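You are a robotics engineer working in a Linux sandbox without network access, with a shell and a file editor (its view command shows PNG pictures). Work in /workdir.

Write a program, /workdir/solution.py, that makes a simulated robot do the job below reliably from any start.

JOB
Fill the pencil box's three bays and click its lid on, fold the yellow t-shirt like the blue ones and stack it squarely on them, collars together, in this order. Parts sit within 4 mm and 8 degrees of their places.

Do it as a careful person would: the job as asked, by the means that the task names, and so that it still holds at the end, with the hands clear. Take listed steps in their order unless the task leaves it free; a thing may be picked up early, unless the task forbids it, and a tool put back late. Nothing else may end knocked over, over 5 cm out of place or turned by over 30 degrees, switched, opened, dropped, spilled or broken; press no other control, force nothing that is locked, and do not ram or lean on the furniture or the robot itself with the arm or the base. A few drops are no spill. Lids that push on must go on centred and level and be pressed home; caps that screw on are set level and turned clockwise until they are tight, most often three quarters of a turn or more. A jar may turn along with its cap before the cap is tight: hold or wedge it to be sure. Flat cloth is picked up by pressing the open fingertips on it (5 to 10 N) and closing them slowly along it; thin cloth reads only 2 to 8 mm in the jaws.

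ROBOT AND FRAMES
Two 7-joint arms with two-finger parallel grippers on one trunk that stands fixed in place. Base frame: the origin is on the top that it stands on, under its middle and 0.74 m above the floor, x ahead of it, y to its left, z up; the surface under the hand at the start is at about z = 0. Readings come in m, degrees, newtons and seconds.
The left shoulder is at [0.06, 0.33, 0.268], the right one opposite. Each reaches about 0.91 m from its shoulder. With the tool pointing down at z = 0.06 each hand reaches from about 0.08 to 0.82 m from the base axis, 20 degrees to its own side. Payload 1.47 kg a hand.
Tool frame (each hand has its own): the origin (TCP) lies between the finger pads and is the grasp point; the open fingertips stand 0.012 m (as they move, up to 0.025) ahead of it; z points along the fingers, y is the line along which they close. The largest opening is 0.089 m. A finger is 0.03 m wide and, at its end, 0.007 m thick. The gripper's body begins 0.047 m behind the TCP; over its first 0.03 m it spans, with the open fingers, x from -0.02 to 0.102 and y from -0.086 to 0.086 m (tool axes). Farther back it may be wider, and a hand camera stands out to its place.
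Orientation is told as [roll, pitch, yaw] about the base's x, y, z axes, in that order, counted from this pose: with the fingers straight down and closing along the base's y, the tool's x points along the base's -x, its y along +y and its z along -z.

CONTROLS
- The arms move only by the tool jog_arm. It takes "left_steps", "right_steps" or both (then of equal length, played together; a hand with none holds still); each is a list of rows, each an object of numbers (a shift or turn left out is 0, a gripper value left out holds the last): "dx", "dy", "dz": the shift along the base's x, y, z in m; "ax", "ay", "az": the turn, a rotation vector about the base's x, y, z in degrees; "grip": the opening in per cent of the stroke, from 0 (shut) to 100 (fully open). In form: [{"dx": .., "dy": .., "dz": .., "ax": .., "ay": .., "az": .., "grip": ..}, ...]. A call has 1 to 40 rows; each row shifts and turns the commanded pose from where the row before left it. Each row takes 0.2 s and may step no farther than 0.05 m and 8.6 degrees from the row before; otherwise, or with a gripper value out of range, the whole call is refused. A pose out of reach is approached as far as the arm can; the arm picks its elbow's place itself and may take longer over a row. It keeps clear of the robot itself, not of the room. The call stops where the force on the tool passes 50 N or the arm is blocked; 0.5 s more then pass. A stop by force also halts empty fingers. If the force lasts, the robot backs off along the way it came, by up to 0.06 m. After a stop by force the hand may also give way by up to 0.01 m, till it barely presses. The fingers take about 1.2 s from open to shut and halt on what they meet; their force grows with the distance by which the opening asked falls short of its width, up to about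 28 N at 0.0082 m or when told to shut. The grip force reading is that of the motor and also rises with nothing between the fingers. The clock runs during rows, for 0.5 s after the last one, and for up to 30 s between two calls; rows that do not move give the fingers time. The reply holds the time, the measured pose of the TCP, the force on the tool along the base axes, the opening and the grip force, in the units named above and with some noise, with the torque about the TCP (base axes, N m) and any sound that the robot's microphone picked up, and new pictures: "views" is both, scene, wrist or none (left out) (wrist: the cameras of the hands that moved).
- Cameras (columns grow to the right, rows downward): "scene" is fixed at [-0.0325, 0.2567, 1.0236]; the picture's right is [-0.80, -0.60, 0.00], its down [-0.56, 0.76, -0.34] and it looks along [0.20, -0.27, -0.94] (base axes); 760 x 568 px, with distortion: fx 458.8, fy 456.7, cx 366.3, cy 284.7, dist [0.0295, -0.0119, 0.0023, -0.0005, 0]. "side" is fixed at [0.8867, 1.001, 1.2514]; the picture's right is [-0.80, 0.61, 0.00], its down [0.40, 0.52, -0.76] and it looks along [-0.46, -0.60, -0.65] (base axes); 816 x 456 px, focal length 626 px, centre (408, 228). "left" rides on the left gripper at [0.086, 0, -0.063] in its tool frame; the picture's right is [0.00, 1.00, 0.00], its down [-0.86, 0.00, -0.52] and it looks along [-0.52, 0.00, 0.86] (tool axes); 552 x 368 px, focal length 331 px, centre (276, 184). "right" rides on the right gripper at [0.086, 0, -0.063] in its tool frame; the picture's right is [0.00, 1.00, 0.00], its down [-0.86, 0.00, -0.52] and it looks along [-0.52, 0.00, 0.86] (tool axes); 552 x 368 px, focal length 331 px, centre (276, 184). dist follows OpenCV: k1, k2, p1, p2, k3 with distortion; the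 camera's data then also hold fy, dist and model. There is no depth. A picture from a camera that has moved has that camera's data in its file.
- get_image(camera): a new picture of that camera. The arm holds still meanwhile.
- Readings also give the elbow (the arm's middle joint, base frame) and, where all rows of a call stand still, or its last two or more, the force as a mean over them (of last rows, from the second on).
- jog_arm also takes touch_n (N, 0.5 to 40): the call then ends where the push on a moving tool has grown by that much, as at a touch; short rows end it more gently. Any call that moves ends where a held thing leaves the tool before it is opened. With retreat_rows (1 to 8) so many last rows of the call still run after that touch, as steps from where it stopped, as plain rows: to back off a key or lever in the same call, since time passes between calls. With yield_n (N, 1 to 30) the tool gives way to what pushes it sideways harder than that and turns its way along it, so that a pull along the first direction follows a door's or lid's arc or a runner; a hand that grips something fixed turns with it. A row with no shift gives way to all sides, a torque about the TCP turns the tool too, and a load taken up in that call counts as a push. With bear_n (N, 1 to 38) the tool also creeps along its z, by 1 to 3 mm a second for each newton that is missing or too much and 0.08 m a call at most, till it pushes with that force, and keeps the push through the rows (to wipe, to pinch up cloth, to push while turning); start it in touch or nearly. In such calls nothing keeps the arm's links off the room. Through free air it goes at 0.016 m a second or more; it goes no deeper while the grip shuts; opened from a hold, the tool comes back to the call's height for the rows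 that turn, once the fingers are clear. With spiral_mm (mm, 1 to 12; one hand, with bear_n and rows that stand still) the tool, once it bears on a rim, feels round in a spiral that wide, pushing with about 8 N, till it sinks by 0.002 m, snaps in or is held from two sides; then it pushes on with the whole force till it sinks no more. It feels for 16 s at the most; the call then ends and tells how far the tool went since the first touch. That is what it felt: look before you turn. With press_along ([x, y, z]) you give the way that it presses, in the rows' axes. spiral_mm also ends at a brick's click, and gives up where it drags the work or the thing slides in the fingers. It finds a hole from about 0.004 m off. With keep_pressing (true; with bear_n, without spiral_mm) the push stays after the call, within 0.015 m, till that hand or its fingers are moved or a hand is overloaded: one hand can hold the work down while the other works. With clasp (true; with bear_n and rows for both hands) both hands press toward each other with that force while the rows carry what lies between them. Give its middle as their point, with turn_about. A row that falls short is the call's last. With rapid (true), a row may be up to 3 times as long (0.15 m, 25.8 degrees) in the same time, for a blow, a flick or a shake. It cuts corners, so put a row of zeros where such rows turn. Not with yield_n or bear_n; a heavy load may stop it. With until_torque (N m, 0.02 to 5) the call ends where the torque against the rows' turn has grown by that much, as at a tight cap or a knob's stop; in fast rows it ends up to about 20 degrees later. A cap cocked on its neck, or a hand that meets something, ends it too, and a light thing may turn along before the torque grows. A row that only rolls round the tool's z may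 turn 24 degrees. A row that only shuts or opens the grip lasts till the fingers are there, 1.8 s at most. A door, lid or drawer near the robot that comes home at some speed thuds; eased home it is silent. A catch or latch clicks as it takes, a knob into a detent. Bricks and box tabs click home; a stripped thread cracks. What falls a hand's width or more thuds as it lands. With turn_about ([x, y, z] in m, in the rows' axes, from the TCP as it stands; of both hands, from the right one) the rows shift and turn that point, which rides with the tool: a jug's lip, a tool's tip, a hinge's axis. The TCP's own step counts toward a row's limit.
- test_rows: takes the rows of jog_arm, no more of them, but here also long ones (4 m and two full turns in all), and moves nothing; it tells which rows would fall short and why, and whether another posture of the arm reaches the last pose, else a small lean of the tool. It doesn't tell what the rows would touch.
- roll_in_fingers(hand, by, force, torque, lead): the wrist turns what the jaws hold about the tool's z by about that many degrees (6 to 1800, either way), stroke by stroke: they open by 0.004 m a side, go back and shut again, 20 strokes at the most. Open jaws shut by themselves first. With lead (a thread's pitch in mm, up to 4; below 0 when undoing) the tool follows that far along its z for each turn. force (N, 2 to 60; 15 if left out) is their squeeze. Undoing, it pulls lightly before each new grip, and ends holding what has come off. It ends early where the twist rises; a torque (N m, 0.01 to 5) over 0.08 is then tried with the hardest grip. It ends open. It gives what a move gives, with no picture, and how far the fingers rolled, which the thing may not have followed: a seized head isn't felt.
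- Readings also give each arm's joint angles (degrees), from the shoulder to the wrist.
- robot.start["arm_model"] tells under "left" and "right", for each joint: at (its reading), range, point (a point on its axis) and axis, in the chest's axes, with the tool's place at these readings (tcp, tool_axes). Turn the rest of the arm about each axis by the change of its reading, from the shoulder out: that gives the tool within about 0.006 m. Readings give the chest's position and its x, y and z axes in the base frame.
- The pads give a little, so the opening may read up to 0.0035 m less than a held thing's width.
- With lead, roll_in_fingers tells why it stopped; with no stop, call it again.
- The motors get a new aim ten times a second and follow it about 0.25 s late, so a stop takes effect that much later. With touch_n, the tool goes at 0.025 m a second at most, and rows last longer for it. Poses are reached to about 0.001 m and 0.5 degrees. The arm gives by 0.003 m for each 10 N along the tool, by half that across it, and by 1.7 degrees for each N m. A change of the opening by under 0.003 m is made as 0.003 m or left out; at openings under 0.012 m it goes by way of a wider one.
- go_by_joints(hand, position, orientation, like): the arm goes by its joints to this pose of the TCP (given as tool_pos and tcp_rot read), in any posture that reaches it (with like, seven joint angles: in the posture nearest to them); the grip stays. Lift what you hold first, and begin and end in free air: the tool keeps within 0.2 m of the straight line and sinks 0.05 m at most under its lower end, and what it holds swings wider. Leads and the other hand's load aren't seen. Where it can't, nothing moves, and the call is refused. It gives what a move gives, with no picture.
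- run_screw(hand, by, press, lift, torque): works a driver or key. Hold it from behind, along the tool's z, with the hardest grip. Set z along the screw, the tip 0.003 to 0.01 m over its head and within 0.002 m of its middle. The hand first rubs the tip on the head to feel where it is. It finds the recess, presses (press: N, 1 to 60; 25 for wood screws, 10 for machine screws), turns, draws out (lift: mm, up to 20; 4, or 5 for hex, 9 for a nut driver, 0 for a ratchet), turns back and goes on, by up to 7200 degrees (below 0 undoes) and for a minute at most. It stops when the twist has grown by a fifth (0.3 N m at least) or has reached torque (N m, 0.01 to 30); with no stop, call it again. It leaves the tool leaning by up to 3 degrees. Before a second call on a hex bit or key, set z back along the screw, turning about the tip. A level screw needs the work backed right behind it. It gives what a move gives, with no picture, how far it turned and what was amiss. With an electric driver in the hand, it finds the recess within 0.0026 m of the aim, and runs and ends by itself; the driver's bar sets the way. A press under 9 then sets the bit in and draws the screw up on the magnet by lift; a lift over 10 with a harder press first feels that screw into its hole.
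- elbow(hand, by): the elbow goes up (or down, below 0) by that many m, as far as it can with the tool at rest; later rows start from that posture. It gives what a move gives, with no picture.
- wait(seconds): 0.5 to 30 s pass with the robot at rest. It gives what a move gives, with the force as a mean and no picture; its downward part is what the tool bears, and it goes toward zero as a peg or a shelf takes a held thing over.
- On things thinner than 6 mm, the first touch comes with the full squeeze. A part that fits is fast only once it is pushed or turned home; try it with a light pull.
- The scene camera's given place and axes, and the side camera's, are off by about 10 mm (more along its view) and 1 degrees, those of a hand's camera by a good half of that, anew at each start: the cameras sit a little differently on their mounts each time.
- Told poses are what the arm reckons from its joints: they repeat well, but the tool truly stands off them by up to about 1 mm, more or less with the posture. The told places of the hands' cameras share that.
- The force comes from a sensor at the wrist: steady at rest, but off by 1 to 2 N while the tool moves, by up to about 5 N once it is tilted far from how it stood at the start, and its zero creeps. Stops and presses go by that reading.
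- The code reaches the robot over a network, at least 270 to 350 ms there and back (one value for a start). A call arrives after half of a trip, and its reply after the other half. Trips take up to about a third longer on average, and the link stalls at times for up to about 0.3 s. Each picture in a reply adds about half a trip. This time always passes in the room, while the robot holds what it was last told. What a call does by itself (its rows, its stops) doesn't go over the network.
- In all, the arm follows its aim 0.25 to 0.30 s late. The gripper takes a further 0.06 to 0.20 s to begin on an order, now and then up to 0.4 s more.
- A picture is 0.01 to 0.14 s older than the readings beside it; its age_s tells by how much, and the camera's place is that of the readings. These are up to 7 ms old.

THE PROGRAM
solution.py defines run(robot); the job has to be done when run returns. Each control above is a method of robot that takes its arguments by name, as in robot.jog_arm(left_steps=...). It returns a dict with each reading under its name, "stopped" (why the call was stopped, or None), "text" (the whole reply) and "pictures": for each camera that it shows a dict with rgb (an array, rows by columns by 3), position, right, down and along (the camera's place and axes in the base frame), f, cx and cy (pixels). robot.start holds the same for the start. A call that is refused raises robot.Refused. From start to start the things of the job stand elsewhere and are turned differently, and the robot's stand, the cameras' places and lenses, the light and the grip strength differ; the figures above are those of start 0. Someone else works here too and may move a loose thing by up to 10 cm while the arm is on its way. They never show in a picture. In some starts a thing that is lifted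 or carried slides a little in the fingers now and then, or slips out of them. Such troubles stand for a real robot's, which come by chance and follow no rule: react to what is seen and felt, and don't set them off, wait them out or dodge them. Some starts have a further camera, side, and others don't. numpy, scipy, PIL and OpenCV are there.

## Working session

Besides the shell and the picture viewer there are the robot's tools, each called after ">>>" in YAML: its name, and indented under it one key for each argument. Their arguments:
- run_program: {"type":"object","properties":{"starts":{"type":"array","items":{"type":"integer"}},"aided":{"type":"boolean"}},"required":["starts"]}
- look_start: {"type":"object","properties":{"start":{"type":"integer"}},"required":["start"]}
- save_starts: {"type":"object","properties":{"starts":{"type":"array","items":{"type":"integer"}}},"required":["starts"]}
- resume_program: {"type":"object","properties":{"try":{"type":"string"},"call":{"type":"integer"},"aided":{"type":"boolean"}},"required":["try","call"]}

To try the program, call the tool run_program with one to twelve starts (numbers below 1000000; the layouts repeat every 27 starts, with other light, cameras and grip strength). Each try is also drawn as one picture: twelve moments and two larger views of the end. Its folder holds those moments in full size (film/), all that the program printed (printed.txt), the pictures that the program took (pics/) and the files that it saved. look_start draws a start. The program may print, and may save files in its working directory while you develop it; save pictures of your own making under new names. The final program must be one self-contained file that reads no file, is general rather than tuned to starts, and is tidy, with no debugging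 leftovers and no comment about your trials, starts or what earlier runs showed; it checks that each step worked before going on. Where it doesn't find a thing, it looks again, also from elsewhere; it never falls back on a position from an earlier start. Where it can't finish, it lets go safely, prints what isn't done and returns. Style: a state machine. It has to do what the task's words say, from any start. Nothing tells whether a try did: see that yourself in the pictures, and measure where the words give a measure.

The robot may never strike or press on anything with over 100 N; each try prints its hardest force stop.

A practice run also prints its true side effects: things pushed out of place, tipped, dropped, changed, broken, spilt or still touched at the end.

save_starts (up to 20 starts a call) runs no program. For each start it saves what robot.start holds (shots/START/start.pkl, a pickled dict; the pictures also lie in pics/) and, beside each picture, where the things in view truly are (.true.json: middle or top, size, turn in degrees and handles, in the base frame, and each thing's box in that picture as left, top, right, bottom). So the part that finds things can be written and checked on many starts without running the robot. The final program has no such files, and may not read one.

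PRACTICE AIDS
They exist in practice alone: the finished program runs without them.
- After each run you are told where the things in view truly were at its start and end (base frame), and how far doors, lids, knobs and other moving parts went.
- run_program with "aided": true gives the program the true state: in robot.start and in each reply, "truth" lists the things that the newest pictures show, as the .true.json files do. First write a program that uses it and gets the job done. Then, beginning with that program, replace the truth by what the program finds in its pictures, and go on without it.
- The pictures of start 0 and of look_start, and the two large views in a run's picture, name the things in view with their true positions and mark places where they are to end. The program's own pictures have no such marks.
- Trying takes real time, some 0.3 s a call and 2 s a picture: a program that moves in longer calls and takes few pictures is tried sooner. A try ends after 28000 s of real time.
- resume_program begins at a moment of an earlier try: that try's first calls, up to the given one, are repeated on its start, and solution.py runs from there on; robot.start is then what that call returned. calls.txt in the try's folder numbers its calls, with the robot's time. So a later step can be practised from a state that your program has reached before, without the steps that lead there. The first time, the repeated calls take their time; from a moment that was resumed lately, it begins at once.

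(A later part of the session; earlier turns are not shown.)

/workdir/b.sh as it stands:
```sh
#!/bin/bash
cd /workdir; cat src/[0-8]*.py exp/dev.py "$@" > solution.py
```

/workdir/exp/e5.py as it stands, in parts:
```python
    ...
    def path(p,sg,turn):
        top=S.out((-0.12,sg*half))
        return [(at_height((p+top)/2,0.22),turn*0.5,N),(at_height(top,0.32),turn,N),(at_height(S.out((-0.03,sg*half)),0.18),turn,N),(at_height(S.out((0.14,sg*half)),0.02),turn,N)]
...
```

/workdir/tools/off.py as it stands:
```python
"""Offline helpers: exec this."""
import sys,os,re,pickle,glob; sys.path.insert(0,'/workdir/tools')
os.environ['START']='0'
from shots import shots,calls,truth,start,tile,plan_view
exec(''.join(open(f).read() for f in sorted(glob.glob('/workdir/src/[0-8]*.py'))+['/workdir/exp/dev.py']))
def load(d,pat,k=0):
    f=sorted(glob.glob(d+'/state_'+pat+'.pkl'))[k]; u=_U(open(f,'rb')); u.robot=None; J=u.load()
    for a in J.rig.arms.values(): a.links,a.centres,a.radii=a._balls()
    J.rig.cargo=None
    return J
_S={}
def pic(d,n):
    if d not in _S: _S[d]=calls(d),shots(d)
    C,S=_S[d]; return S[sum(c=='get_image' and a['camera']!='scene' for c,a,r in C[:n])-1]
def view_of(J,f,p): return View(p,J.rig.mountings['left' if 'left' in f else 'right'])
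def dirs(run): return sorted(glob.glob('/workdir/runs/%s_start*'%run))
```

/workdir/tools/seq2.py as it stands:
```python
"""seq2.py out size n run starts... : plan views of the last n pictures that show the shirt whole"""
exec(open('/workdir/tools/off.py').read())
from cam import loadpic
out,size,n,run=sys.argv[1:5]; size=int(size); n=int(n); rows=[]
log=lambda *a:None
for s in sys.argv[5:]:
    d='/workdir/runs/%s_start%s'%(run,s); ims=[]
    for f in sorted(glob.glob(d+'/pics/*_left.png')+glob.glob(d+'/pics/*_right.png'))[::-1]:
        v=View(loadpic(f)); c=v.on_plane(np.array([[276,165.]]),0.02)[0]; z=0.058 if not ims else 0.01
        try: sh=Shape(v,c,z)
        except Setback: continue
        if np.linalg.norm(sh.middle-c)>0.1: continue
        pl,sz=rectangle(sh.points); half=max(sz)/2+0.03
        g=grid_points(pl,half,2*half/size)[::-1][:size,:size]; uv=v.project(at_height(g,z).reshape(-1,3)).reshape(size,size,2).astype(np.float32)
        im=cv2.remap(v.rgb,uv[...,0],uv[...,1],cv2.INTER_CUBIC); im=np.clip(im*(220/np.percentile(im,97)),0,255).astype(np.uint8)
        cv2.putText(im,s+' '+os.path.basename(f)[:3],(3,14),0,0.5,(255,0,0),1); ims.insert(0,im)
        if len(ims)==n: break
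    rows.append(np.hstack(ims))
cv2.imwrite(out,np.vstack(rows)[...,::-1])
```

>>> run_program:
  starts: [3024,3026,3027,3029,3030,3033,3035,3036,3037,3038,3040,3050]

```text
start 3024: the program ran to its end; ended at 716 s after 352 calls; force stops 0; side effects: none; picture: runs/040_start3024/film.png
truly, at the start (base frame, m): pencil box middle [0.347, -0.022, 0.007], turned 134.0 degrees; flat highlighter middle [0.23, -0.311, 0.008], turned -16.0 degrees; small glue stick middle [0.304, -0.155, 0.016], turned 135.0 degrees; school eraser middle [0.422, -0.204, 0.008], turned 176.0 degrees; pencil box lid middle [0.237, -0.173, 0.019], turned 135.0 degrees; yellow t-shirt middle [0.015, 0.129, 0.032], its own corners (two of the hem, then the upper outer ends) [[0.068, 0.188, 0.001], [0.022, 0.131, 0.001], [-0.09, 0.164, 0.001], [0.108, 0.113, 0.001]], the middle of its top edge [-0.061, 0.086, 0.005], 20% lying open; school things board middle [0.272, -0.138, 0.006], turned 135.0 degrees
truly, at the end (base frame, m): pencil box middle [0.353, -0.021, 0.007], turned 134.0 degrees; flat highlighter middle [0.344, -0.03, 0.012], turned 134.0 degrees; small glue stick middle [0.379, -0.03, 0.014], turned 134.0 degrees; school eraser middle [0.333, 0.016, 0.012], turned 134.0 degrees; pencil box lid middle [0.353, -0.021, 0.017], turned 134.0 degrees; yellow t-shirt middle [-0.201, 0.469, 0.061], its own corners (two of the hem, then the upper outer ends) [[-0.244, 0.39, 0.058], [-0.292, 0.463, 0.062], [-0.219, 0.428, 0.071], [-0.144, 0.421, 0.061]], the middle of its top edge [-0.259, 0.377, 0.047], 26% lying open; folded t-shirt middle [-0.204, 0.478, 0.037], turned 141.0 degrees; folded t-shirt middle [-0.213, 0.458, 0.016], turned 138.0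 degrees; shirt board middle [-0.211, 0.464, 0.003], turned 139.0 degrees
Done.

start 3026: the program ran to its end; ended at 776 s after 386 calls; force stops 0; side effects: none; picture: runs/040_start3026/film.png
truly, at the start (base frame, m): pencil box middle [0.315, 0.091, 0.007], turned 128.0 degrees; flat highlighter middle [0.246, -0.029, 0.014], turned 133.0 degrees; small glue stick middle [0.234, -0.088, 0.016], turned 133.0 degrees; school eraser middle [0.186, 0.107, 0.008], turned -40.0 degrees; pencil box lid middle [0.166, -0.104, 0.019], turned 133.0 degrees; yellow t-shirt middle [-0.058, 0.177, 0.032], its own corners (two of the hem, then the upper outer ends) [[-0.001, 0.233, 0.001], [-0.05, 0.179, 0.001], [-0.16, 0.218, 0.001], [0.034, 0.156, 0.001]], the middle of its top edge [-0.136, 0.139, 0.005], 21% lying open; school things board middle [0.203, -0.07, 0.006], turned 133.0 degrees
truly, at the end (base frame, m): pencil box middle [0.321, 0.093, 0.007], turned 128.0 degrees; flat highlighter middle [0.311, 0.085, 0.012], turned 128.0 degrees; small glue stick middle [0.346, 0.082, 0.014], turned 128.0 degrees; school eraser middle [0.304, 0.132, 0.012], turned -52.0 degrees; pencil box lid middle [0.321, 0.093, 0.017], turned 128.0 degrees; yellow t-shirt middle [-0.28, 0.532, 0.042], its own corners (two of the hem, then the upper outer ends) [[-0.123, 0.417, 0.009], [-0.198, 0.362, 0.022], [-0.359, 0.608, 0.019], [-0.231, 0.583, 0.077]], the middle of its top edge [-0.375, 0.623, 0.002], 44% lying open; folded t-shirt middle [-0.273, 0.516, 0.037], turned 135.0 degrees; folded t-shirt middle [-0.279, 0.507, 0.016], turned 132.0 degrees; shirt board middle [-0.275, 0.508, 0.003], turned 133.0 degrees
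Setback in fold_sides: stopped in row 2 (right hand): the arm was blocked; the commanded pose is now the measured one.
Setback in fold_sides: go_by_joints was refused: it found no way there; nothing moved.
Not done: the yellow t-shirt lies on the blue ones, but is not folded to their size and does not lie square and has a corner turned in and a part of it sticks out.

start 3027: the program ran to its end; ended at 632 s after 310 calls; force stops 0; side effects: none; picture: runs/040_start3027/film.png
truly, at the start (base frame, m): pencil box middle [0.405, 0.004, 0.007], turned 144.0 degrees; flat highlighter middle [0.315, -0.085, 0.014], turned 138.0 degrees; small glue stick middle [0.307, -0.146, 0.016], turned 138.0 degrees; school eraser middle [0.216, -0.301, 0.008], turned -61.0 degrees; pencil box lid middle [0.241, -0.167, 0.019], turned 138.0 degrees; yellow t-shirt middle [0.05, 0.131, 0.032], its own corners (two of the hem, then the upper outer ends) [[0.11, 0.182, 0.001], [0.057, 0.132, 0.001], [-0.049, 0.18, 0.001], [0.14, 0.102, 0.001]], the middle of its top edge [-0.031, 0.099, 0.005], 21% lying open; school things board middle [0.274, -0.13, 0.006], turned 138.0 degrees
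truly, at the end (base frame, m): pencil box middle [0.405, 0.0, 0.007], turned 145.0 degrees; flat highlighter middle [0.398, -0.01, 0.012], turned 145.0 degrees; small glue stick middle [0.432, -0.003, 0.014], turned 145.0 degrees; school eraser middle [0.378, 0.034, 0.012], turned -35.0 degrees; pencil box lid middle [0.405, 0.0, 0.017], turned 145.0 degrees; yellow t-shirt middle [-0.192, 0.457, 0.061], its own corners (two of the hem, then the upper outer ends) [[-0.238, 0.398, 0.059], [-0.248, 0.456, 0.06], [-0.231, 0.414, 0.059], [-0.167, 0.382, 0.056]], the middle of its top edge [-0.296, 0.408, 0.049], 28% lying open; folded t-shirt middle [-0.199, 0.457, 0.037], turned 117.0 degrees; folded t-shirt middle [-0.204, 0.449, 0.016], turned 114.0 degrees; shirt board middle [-0.202, 0.451, 0.003], turned 116.0 degrees
Done.

start 3029: the program ran to its end; ended at 650 s after 327 calls; force stops 0; side effects: none; picture: runs/040_start3029/film.png
truly, at the start (base frame, m): pencil box middle [0.331, 0.006, 0.007], turned 127.0 degrees; flat highlighter middle [0.281, -0.071, 0.014], turned 130.0 degrees; small glue stick middle [0.265, -0.13, 0.016], turned 130.0 degrees; school eraser middle [0.477, -0.009, 0.008], turned 132.0 degrees; pencil box lid middle [0.197, -0.142, 0.019], turned 130.0 degrees; yellow t-shirt middle [-0.071, 0.142, 0.032], its own corners (two of the hem, then the upper outer ends) [[-0.004, 0.185, 0.001], [-0.063, 0.143, 0.001], [-0.162, 0.204, 0.001], [0.014, 0.102, 0.001]], the middle of its top edge [-0.155, 0.121, 0.005], 20% lying open; school things board middle [0.235, -0.109, 0.006], turned 130.0 degrees
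truly, at the end (base frame, m): pencil box middle [0.334, 0.006, 0.007], turned 126.0 degrees; flat highlighter middle [0.324, -0.001, 0.012], turned 126.0 degrees; small glue stick middle [0.359, -0.006, 0.014], turned 126.0 degrees; school eraser middle [0.32, 0.045, 0.012], turned 126.0 degrees; pencil box lid middle [0.334, 0.006, 0.017], turned 126.0 degrees; yellow t-shirt middle [-0.254, 0.493, 0.062], its own corners (two of the hem, then the upper outer ends) [[-0.293, 0.434, 0.055], [-0.318, 0.459, 0.056], [-0.269, 0.466, 0.075], [-0.234, 0.437, 0.058]], the middle of its top edge [-0.335, 0.421, 0.049], 25% lying open; folded t-shirt middle [-0.256, 0.495, 0.037], turned 135.0 degrees; folded t-shirt middle [-0.263, 0.484, 0.016], turned 132.0 degrees; shirt board middle [-0.259, 0.486, 0.003], turned 133.0 degrees
truly, parts that move: pedal bin lid turns from 0 (shut) to 94 (open) degrees: -0 at the start, -0 to -0 on the way, -0 at the end
Setback in fill: the eraser is not properly in the fingers.
Done.

start 3030: the program ran to its end; ended at 633 s after 308 calls; force stops 0; side effects: none; picture: runs/040_start3030/film.png
truly, at the start (base frame, m): pencil box middle [0.326, 0.038, 0.007], turned 130.0 degrees; flat highlighter middle [0.15, 0.045, 0.008], turned -108.0 degrees; small glue stick middle [0.269, -0.12, 0.016], turned 135.0 degrees; school eraser middle [0.343, -0.112, 0.014], turned -114.0 degrees; pencil box lid middle [0.202, -0.138, 0.019], turned 135.0 degrees; yellow t-shirt middle [-0.004, 0.153, 0.032], its own corners (two of the hem, then the upper outer ends) [[0.059, 0.202, 0.001], [0.004, 0.154, 0.001], [-0.101, 0.204, 0.001], [0.086, 0.122, 0.001]], the middle of its top edge [-0.085, 0.123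, 0.005], 20% lying open; school things board middle [0.237, -0.102, 0.006], turned 135.0 degrees
truly, at the end (base frame, m): pencil box middle [0.33, 0.04, 0.007], turned 130.0 degrees; flat highlighter middle [0.32, 0.031, 0.012], turned -50.0 degrees; small glue stick middle [0.355, 0.029, 0.014], turned 130.0 degrees; school eraser middle [0.313, 0.078, 0.012], turned -49.0 degrees; pencil box lid middle [0.33, 0.04, 0.017], turned 130.0 degrees; yellow t-shirt middle [-0.231, 0.501, 0.061], its own corners (two of the hem, then the upper outer ends) [[-0.276, 0.429, 0.058], [-0.292, 0.477, 0.062], [-0.291, 0.511, 0.066], [-0.223, 0.442, 0.057]], the middle of its top edge [-0.322, 0.442, 0.049], 27% lying open; folded t-shirt middle [-0.231, 0.502, 0.037], turned 123.0 degrees; folded t-shirt middle [-0.243, 0.493, 0.016], turned 120.0 degrees; shirt board middle [-0.237, 0.493, 0.003], turned 122.0 degrees
Done.

start 3033: the program ran to its end; ended at 647 s after 306 calls; force stops 0; side effects: none; picture: runs/040_start3033/film.png
truly, at the start (base frame, m): pencil box middle [0.4, 0.012, 0.007], turned 142.0 degrees; flat highlighter middle [0.315, -0.095, 0.014], turned 135.0 degrees; small glue stick middle [0.304, -0.155, 0.016], turned 135.0 degrees; school eraser middle [0.208, -0.041, 0.008], turned -135.0 degrees; pencil box lid middle [0.237, -0.173, 0.019], turned 135.0 degrees; yellow t-shirt middle [0.045, 0.159, 0.032], its own corners (two of the hem, then the upper outer ends) [[0.101, 0.215, 0.001], [0.052, 0.161, 0.001], [-0.057, 0.201, 0.001], [0.137, 0.138, 0.001]], the middle of its top edge [-0.033, 0.121, 0.005], 21% lying open; school things board middle [0.272, -0.138, 0.006], turned 135.0 degrees
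truly, at the end (base frame, m): pencil box middle [0.407, 0.012, 0.007], turned 142.0 degrees; flat highlighter middle [0.399, 0.002, 0.012], turned 142.0 degrees; small glue stick middle [0.434, 0.007, 0.014], turned 142.0 degrees; school eraser middle [0.383, 0.047, 0.012], turned -38.0 degrees; pencil box lid middle [0.407, 0.012, 0.017], turned 142.0 degrees; yellow t-shirt middle [-0.194, 0.494, 0.062], its own corners (two of the hem, then the upper outer ends) [[-0.22, 0.423, 0.055], [-0.243, 0.455, 0.059], [-0.21, 0.449, 0.069], [-0.153, 0.436, 0.061]], the middle of its top edge [-0.268, 0.407, 0.049], 26% lying open; folded t-shirt middle [-0.196, 0.489, 0.037], turned 144.0 degrees; folded t-shirt middle [-0.196, 0.473, 0.016], turned 142.0 degrees; shirt board middle [-0.196, 0.482, 0.003], turned 143.0 degrees
Setback in spread: the right arm did not come into its posture.
Done.

start 3035: the program ran to its end; ended at 664 s after 316 calls; force stops 0; side effects: none; picture: runs/040_start3035/film.png
truly, at the start (base frame, m): pencil box middle [0.406, -0.031, 0.007], turned 135.0 degrees; flat highlighter middle [0.445, 0.031, 0.008], turned -38.0 degrees; small glue stick middle [0.304, -0.155, 0.016], turned 135.0 degrees; school eraser middle [0.227, 0.051, 0.008], turned -73.0 degrees; pencil box lid middle [0.237, -0.173, 0.019], turned 135.0 degrees; yellow t-shirt middle [0.04, 0.119, 0.032], its own corners (two of the hem, then the upper outer ends) [[0.096, 0.175, 0.001], [0.047, 0.121, 0.001], [-0.062, 0.16, 0.001], [0.132, 0.098, 0.001]], the middle of its top edge [-0.038, 0.08, 0.005], 21% lying open; school things board middle [0.272, -0.138, 0.006], turned 135.0 degrees
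truly, at the end (base frame, m): pencil box middle [0.411, -0.031, 0.007], turned 134.0 degrees; flat highlighter middle [0.402, -0.04, 0.012], turned -46.0 degrees; small glue stick middle [0.436, -0.04, 0.014], turned 134.0 degrees; school eraser middle [0.391, 0.005, 0.012], turned -46.0 degrees; pencil box lid middle [0.411, -0.031, 0.017], turned 134.0 degrees; yellow t-shirt middle [-0.196, 0.474, 0.06], its own corners (two of the hem, then the upper outer ends) [[-0.222, 0.403, 0.056], [-0.252, 0.438, 0.058], [-0.202, 0.417, 0.062], [-0.129, 0.413, 0.05]], the middle of its top edge [-0.255, 0.376, 0.049], 27% lying open; folded t-shirt middle [-0.203, 0.476, 0.037], turned 145.0 degrees; folded t-shirt middle [-0.205, 0.457, 0.016], turned 142.0 degrees; shirt board middle [-0.206, 0.465, 0.003], turned 143.0 degrees
Setback in fold_half: stopped in row 4 (left hand): the arm was blocked (arm near the robot's body); the commanded pose is now the measured one.
Done.

start 3036: the program ran to its end; ended at 667 s after 324 calls; force stops 0; side effects: none; picture: runs/040_start3036/film.png
truly, at the start (base frame, m): pencil box middle [0.257, 0.474, 0.007], turned -124.0 degrees; flat highlighter middle [0.314, 0.384, 0.014], turned -140.0 degrees; small glue stick middle [0.373, 0.369, 0.016], turned -140.0 degrees; school eraser middle [0.117, 0.459, 0.008], turned -4.0 degrees; pencil box lid middle [0.385, 0.3, 0.019], turned -140.0 degrees; yellow t-shirt middle [0.143, 0.033, 0.032], its own corners (two of the hem, then the upper outer ends) [[0.103, 0.102, 0.001], [0.143, 0.041, 0.001], [0.079, -0.056, 0.001], [0.186, 0.118, 0.001]], the middle of its top edge [0.162, -0.052, 0.005], 20% lying open; school things board middle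 [0.353, 0.338, 0.006], turned -140.0 degrees
truly, at the end (base frame, m): pencil box middle [0.255, 0.476, 0.007], turned -123.0 degrees; flat highlighter middle [0.266, 0.469, 0.012], turned -123.0 degrees; small glue stick middle [0.258, 0.504, 0.014], turned -123.0 degrees; school eraser middle [0.223, 0.448, 0.012], turned 57.0 degrees; pencil box lid middle [0.255, 0.476, 0.017], turned -123.0 degrees; yellow t-shirt middle [-0.235, -0.135, 0.063], its own corners (two of the hem, then the upper outer ends) [[-0.159, -0.141, 0.063], [-0.187, -0.201, 0.06], [-0.198, -0.168, 0.06], [-0.192, -0.102, 0.058]], the middle of its top edge [-0.153, -0.193, 0.049], 27% lying open; folded t-shirt middle [-0.243, -0.135, 0.037], turned -117.0 degrees; folded t-shirt middle [-0.225, -0.135, 0.016], turned -120.0 degrees; school things board middle [0.353, 0.337, 0.006], turned -140.0 degrees; shirt board middle [-0.232, -0.135, 0.003], turned -118.0 degrees
truly, parts that move: pedal bin lid turns from 0 (shut) to 94 (open) degrees: -0 at the start, -0 to -0 on the way, -0 at the end
Done.

start 3037: the program ran to its end; ended at 707 s after 349 calls; force stops 0; side effects: none; picture: runs/040_start3037/film.png
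truly, at the start (base frame, m): pencil box middle [0.199, 0.456, 0.007], turned -115.0 degrees; flat highlighter middle [0.308, 0.385, 0.014], turned -135.0 degrees; small glue stick middle [0.368, 0.375, 0.016], turned -135.0 degrees; school eraser middle [0.346, 0.17, 0.008], turned -163.0 degrees; pencil box lid middle [0.385, 0.308, 0.019], turned -135.0 degrees; yellow t-shirt middle [0.135, 0.065, 0.032], its own corners (two of the hem, then the upper outer ends) [[0.088, 0.13, 0.001], [0.134, 0.073, 0.001], [0.078, -0.029, 0.001], [0.17, 0.153, 0.001]], the middle of its top edge [0.161, -0.018, 0.005], 21% lying open; school things board middle [0.35, 0.343, 0.006], turned -135.0 degrees
truly, at the end (base frame, m): pencil box middle [0.2, 0.454, 0.007], turned -115.0 degrees; flat highlighter middle [0.211, 0.448, 0.012], turned -115.0 degrees; small glue stick middle [0.2, 0.481, 0.014], turned -115.0 degrees; school eraser middle [0.172, 0.421, 0.012], turned -115.0 degrees; pencil box lid middle [0.2, 0.454, 0.017], turned -116.0 degrees; yellow t-shirt middle [-0.255, -0.132, 0.061], its own corners (two of the hem, then the upper outer ends) [[-0.163, -0.16, 0.06], [-0.221, -0.201, 0.055], [-0.204, -0.151, 0.072], [-0.199, -0.102, 0.063]], the middle of its top edge [-0.188, -0.214, 0.049], 26% lying open; folded t-shirt middle [-0.262, -0.139, 0.037], turned -139.0 degrees; folded t-shirt middle [-0.255, -0.147, 0.016], turned -142.0 degrees; shirt board middle [-0.255, -0.14, 0.003], turned -140.0 degrees; school things board middle [0.351, 0.342, 0.006], turned -135.0 degrees
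Setback in fill: the eraser is not properly in the fingers.
Done.

start 3038: the program ran to its end; ended at 639 s after 325 calls; force stops 0; side effects: none; picture: runs/040_start3038/film.png
truly, at the start (base frame, m): pencil box middle [0.404, -0.022, 0.007], turned 136.0 degrees; flat highlighter middle [0.315, -0.095, 0.014], turned 135.0 degrees; small glue stick middle [0.304, -0.155, 0.016], turned 135.0 degrees; school eraser middle [0.234, 0.008, 0.008], turned 60.0 degrees; pencil box lid middle [0.237, -0.173, 0.019], turned 135.0 degrees; yellow t-shirt middle [0.047, 0.146, 0.032], its own corners (two of the hem, then the upper outer ends) [[0.108, 0.197, 0.001], [0.055, 0.148, 0.001], [-0.052, 0.196, 0.001], [0.137, 0.118, 0.001]], the middle of its top edge [-0.034, 0.114, 0.005], 20% lying open; school things board middle [0.272, -0.138, 0.006], turned 135.0 degrees
truly, at the end (base frame, m): pencil box middle [0.406, -0.023, 0.007], turned 136.0 degrees; flat highlighter middle [0.397, -0.032, 0.012], turned 136.0 degrees; small glue stick middle [0.433, -0.031, 0.014], turned 136.0 degrees; school eraser middle [0.384, 0.013, 0.012], turned 136.0 degrees; pencil box lid middle [0.406, -0.023, 0.017], turned 136.0 degrees; yellow t-shirt middle [-0.202, 0.456, 0.06], its own corners (two of the hem, then the upper outer ends) [[-0.261, 0.391, 0.058], [-0.275, 0.43, 0.059], [-0.23, 0.398, 0.056], [-0.164, 0.395, 0.055]], the middle of its top edge [-0.278, 0.379, 0.049], 28% lying open; folded t-shirt middle [-0.205, 0.461, 0.037], turned 131.0 degrees; folded t-shirt middle [-0.213, 0.454, 0.016], turned 128.0 degrees; shirt board middle [-0.207, 0.454, 0.003], turned 130.0 degrees
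Setback in fill: the eraser is not properly in the fingers.
Done.

start 3040: the program ran to its end; ended at 638 s after 311 calls; force stops 0; side effects: none; picture: runs/040_start3040/film.png
truly, at the start (base frame, m): pencil box middle [0.386, -0.06, 0.007], turned 135.0 degrees; flat highlighter middle [0.315, -0.095, 0.014], turned 135.0 degrees; small glue stick middle [0.304, -0.155, 0.016], turned 135.0 degrees; school eraser middle [0.207, -0.001, 0.008], turned 76.0 degrees; pencil box lid middle [0.237, -0.173, 0.019], turned 135.0 degrees; yellow t-shirt middle [0.042, 0.162, 0.032], its own corners (two of the hem, then the upper outer ends) [[0.096, 0.221, 0.001], [0.05, 0.165, 0.001], [-0.062, 0.198, 0.001], [0.135, 0.146, 0.001]], the middle of its top edge [-0.034, 0.12, 0.005], 21% lying open; school things board middle [0.272, -0.138, 0.006], turned 135.0 degrees
truly, at the end (base frame, m): pencil box middle [0.392, -0.063, 0.007], turned 134.0 degrees; flat highlighter middle [0.383, -0.072, 0.012], turned 134.0 degrees; small glue stick middle [0.418, -0.072, 0.014], turned 134.0 degrees; school eraser middle [0.373, -0.026, 0.012], turned 134.0 degrees; pencil box lid middle [0.392, -0.063, 0.017], turned 134.0 degrees; yellow t-shirt middle [-0.214, 0.455, 0.061], its own corners (two of the hem, then the upper outer ends) [[-0.248, 0.384, 0.056], [-0.311, 0.437, 0.06], [-0.226, 0.41, 0.064], [-0.206, 0.449, 0.057]], the middle of its top edge [-0.275, 0.368, 0.046], 26% lying open; folded t-shirt middle [-0.208, 0.461, 0.037], turned 145.0 degrees; folded t-shirt middle [-0.213, 0.438, 0.016], turned 142.0 degrees; shirt board middle [-0.214, 0.446, 0.003], turned 144.0 degrees
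Done.

start 3050: the program ran to its end; ended at 708 s after 361 calls; force stops 0; side effects: none; picture: runs/040_start3050/film.png
truly, at the start (base frame, m): pencil box middle [0.293, 0.501, 0.007], turned -150.0 degrees; flat highlighter middle [0.204, 0.523, 0.008], turned 40.0 degrees; small glue stick middle [0.438, 0.446, 0.016], turned -135.0 degrees; school eraser middle [0.6, 0.401, 0.008], turned 77.0 degrees; pencil box lid middle [0.456, 0.378, 0.019], turned -135.0 degrees; yellow t-shirt middle [0.208, 0.117, 0.032], its own corners (two of the hem, then the upper outer ends) [[0.156, 0.177, 0.001], [0.207, 0.125, 0.001], [0.159, 0.018, 0.001], [0.236, 0.207, 0.001]], the middle of its top edge [0.24, 0.036, 0.005], 20% lying open
truly, at the end (base frame, m): pencil box middle [0.294, 0.503, 0.007], turned -150.0 degrees; flat highlighter middle [0.3, 0.492, 0.012], turned 30.0 degrees; small glue stick middle [0.309, 0.526, 0.014], turned -150.0 degrees; school eraser middle [0.253, 0.492, 0.012], turned 30.0 degrees; pencil box lid middle [0.294, 0.503, 0.017], turned -150.0 degrees; yellow t-shirt middle [-0.185, -0.067, 0.062], its own corners (two of the hem, then the upper outer ends) [[-0.097, -0.1, 0.056], [-0.153, -0.124, 0.063], [-0.146, -0.092, 0.067], [-0.149, -0.047, 0.065]], the middle of its top edge [-0.116, -0.144, 0.049], 25% lying open; school things board middle [0.421, 0.414, 0.006], turned -135.0 degrees; folded t-shirt middle [-0.188, -0.069, 0.037], turned -134.0 degrees; folded t-shirt middle [-0.178, -0.074, 0.016], turned -136.0 degrees; shirt board middle [-0.181, -0.07, 0.003], turned -135.0 degrees
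Setback in fill: something is in the way of the fingers at the highlighter.
Done.
```

```bash
cd /workdir; ./b.sh; rm -f view/a.png view/b.png; (python3 tools/fin.py view/a.png 340 4 040 > /tmp/f.txt 2>&1 & python3 tools/seq2.py view/b.png 290 6 040 3026 > /tmp/s.txt 2>&1; wait); cat /tmp/f.txt /tmp/s.txt; cat src/[0-8]*.py > solution.py; grep -n "blocked\|refused" runs/040_start3026/calls.txt runs/040_start3035/calls.txt | cut -c1-260
```

```text
3024 off (-0.000, 0.005, 2.4) size [0.217 0.182] stray 0.002 beyond pile: spine -0.003 collar 0.001 sides -0.008 0.008
3026 off (-0.017, -0.013, -1.9) size [0.202 0.31 ] stray 0.057 beyond pile: spine 0.014 collar -0.026 sides 0.085 0.051
3027 off (0.001, -0.001, -2.4) size [0.225 0.194] stray 0.009 beyond pile: spine -0.000 collar 0.005 sides 0.008 0.005
3029 off (-0.014, 0.017, -3.5) size [0.223 0.183] stray 0.004 beyond pile: spine 0.013 collar -0.012 sides -0.011 0.013
3030 off (0.001, 0.000, -0.6) size [0.217 0.19 ] stray 0.003 beyond pile: spine -0.005 collar 0.003 sides 0.004 0.004
3033 off (0.001, -0.006, -3.9) size [0.223 0.179] stray 0.012 beyond pile: spine -0.001 collar 0.003 sides 0.013 -0.012
3035 off (-0.000, 0.005, 1.8) size [0.221 0.192] stray 0.010 beyond pile: spine -0.001 collar 0.003 sides -0.003 0.013
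3036 off (0.008, -0.001, -2.7) size [0.211 0.201] stray 0.005 beyond pile: spine -0.012 collar 0.004 sides 0.020 0.005
3037 off (0.003, 0.010, -0.9) size [0.22  0.192] stray 0.007 beyond pile: spine -0.005 collar 0.006 sides -0.006 0.018
3038 off (0.003, 0.002, 3.5) size [0.219 0.198] stray 0.003 beyond pile: spine -0.006 collar 0.008 sides 0.000 0.017
3040 off (0.003, -0.002, 0.1) size [0.214 0.196] stray 0.001 beyond pile: spine -0.008 collar 0.002 sides 0.009 0.011
3050 off (0.005, 0.002, 0.3) size [0.222 0.176] stray 0.012 beyond pile: spine -0.005 collar 0.006 sides -0.004 -0.003
```

View /workdir/view/a.png

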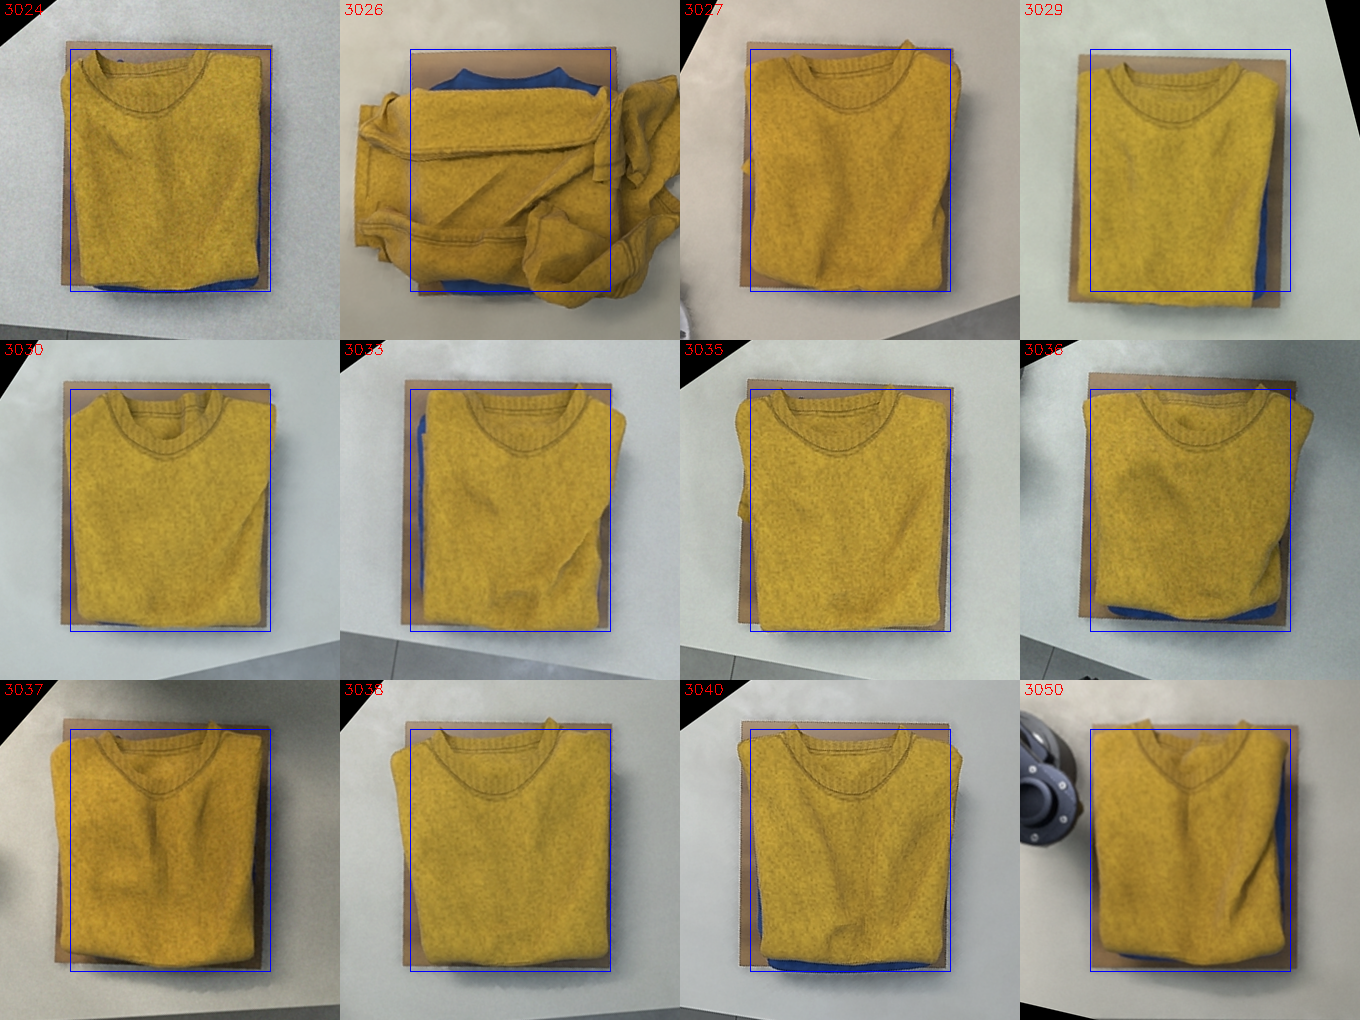

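View /workdir/view/b.png

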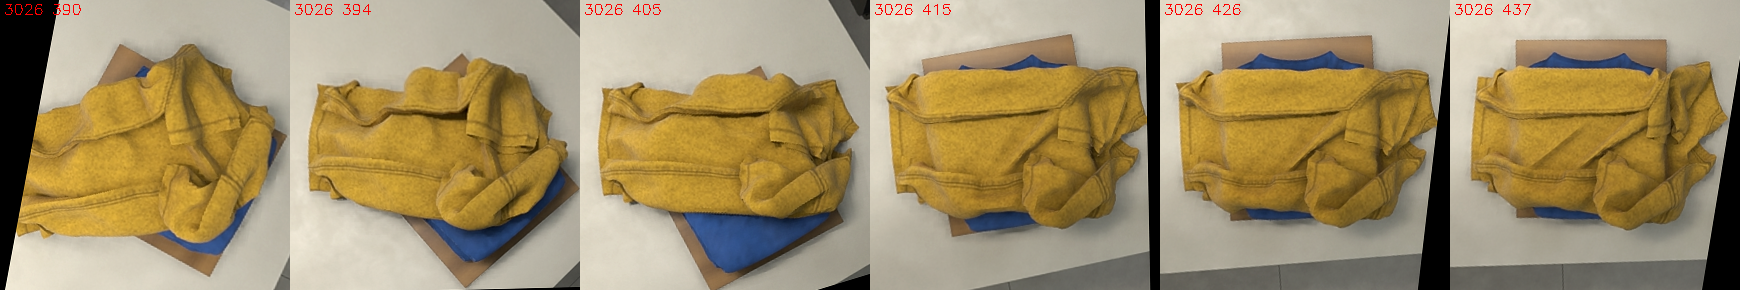

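```bash
cd /workdir; d=runs/040_start3026; ls $d/pics | grep png | tail -32 | tr '\n' ' '; python3 - <<'EOF'
import glob,cv2,numpy as np,os
F=sorted(glob.glob('/workdir/runs/040_start3026/pics/*_left.png')+glob.glob('/workdir/runs/040_start3026/pics/*_right.png'))[-25:-5]
I=[]
for f in F:
    im=cv2.resize(cv2.imread(f),(390,260),interpolation=cv2.INTER_AREA); cv2.putText(im,os.path.basename(f)[:-4],(4,16),0,0.55,(0,0,255),2); I.append(im)
cv2.imwrite('/workdir/view/c.png',np.vstack([np.hstack(I[k:k+5]) for k in range(0,20,5)]))
EOF
echo; sed -n 225,330p $d/calls.txt | cut -c1-150
```

```text
131_right.png 163_left.png 167_left.png 170_left.png 174_left.png 200_scene.png 206_left.png 211_left.png 222_left.png 225_left.png 242_left.png 261_left.png 264_left.png 273_left.png 292_left.png 308_left.png 325_left.png 329_right.png 342_left.png 347_left.png 354_left.png 357_left.png 365_left.png 368_left.png 376_left.png 379_left.png 390_left.png 394_left.png 405_left.png 415_left.png 426_left.png 437_left.png 
225 425.4 s get_image
226 431.8 s go_by_joints
227 433.4 s go_by_joints
228 435.0 s jog_arm
229 436.1 s jog_arm
230 439.1 s go_by_joints
231 440.1 s go_by_joints
232 441.3 s jog_arm
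233 441.6 s get_image
234 446.7 s go_by_joints
235 450.2 s go_by_joints
236 452.5 s go_by_joints
237 454.3 s go_by_joints
238 457.2 s go_by_joints
239 459.0 s jog_arm
240 461.1 s go_by_joints
241 463.6 s go_by_joints
242 466.6 s go_by_joints
243 468.4 s jog_arm
244 468.8 s get_image
245 474.1 s go_by_joints
246 476.9 s go_by_joints
247 479.0 s go_by_joints
248 481.2 s jog_arm
249 482.9 s jog_arm
250 489.2 s jog_arm
251 492.2 s jog_arm
252 493.9 s jog_arm
253 496.1 s jog_arm
254 499.5 s go_by_joints
255 501.7 s jog_arm
256 504.4 s go_by_joints
257 506.6 s jog_arm
258 506.9 s get_image
259 512.7 s go_by_joints
260 514.8 s go_by_joints
261 517.0 s go_by_joints
262 518.9 s go_by_joints
263 520.6 s go_by_joints
264 523.7 s go_by_joints
265 525.6 s jog_arm
266 527.4 s jog_arm
267 533.7 s jog_arm
268 538.0 s jog_arm
269 540.3 s jog_arm
270 542.2 s jog_arm
271 544.9 s go_by_joints
272 548.2 s go_by_joints
273 550.3 s jog_arm
274 550.6 s get_image
275 552.9 s go_by_joints
276 556.1 s go_by_joints
277 558.3 s jog_arm
278 558.6 s get_image
279 565.0 s go_by_joints
280 568.2 s go_by_joints
281 570.3 s jog_arm
282 573.0 s jog_arm
283 579.3 s jog_arm
284 581.9 s jog_arm
285 584.6 s jog_arm
286 586.3 s jog_arm
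287 588.3 s jog_arm
288 590.6 s go_by_joints
289 592.5 s jog_arm
290 592.9 s get_image
291 595.4 s go_by_joints
292 597.2 s go_by_joints
293 598.3 s jog_arm
294 598.7 s get_image
295 602.5 s go_by_joints
296 604.7 s jog_arm
297 606.0 s jog_arm
298 609.5 s jog_arm
299 612.4 s go_by_joints
300 614.9 s jog_arm
301 615.2 s get_image
302 617.6 s go_by_joints
303 618.7 s jog_arm
304 619.0 s get_image
305 622.3 s go_by_joints
306 624.6 s jog_arm
307 626.0 s jog_arm
308 629.5 s jog_arm
309 631.4 s go_by_joints
310 633.9 s jog_arm
311 634.2 s get_image
312 636.5 s go_by_joints
313 637.6 s jog_arm
314 638.0 s get_image
315 640.9 s go_by_joints
316 642.0 s jog_arm
317 643.7 s jog_arm
318 646.4 s jog_arm
319 647.9 s jog_arm
320 650.4 s go_by_joints
321 651.5 s jog_arm
322 651.8 s get_image
323 654.0 s go_by_joints
324 655.1 s jog_arm
325 655.5 s get_image
326 658.6 s go_by_joints
327 660.3 s jog_arm
328 661.8 s jog_arm
329 663.7 s jog_arm
330 667.6 s jog_arm
```

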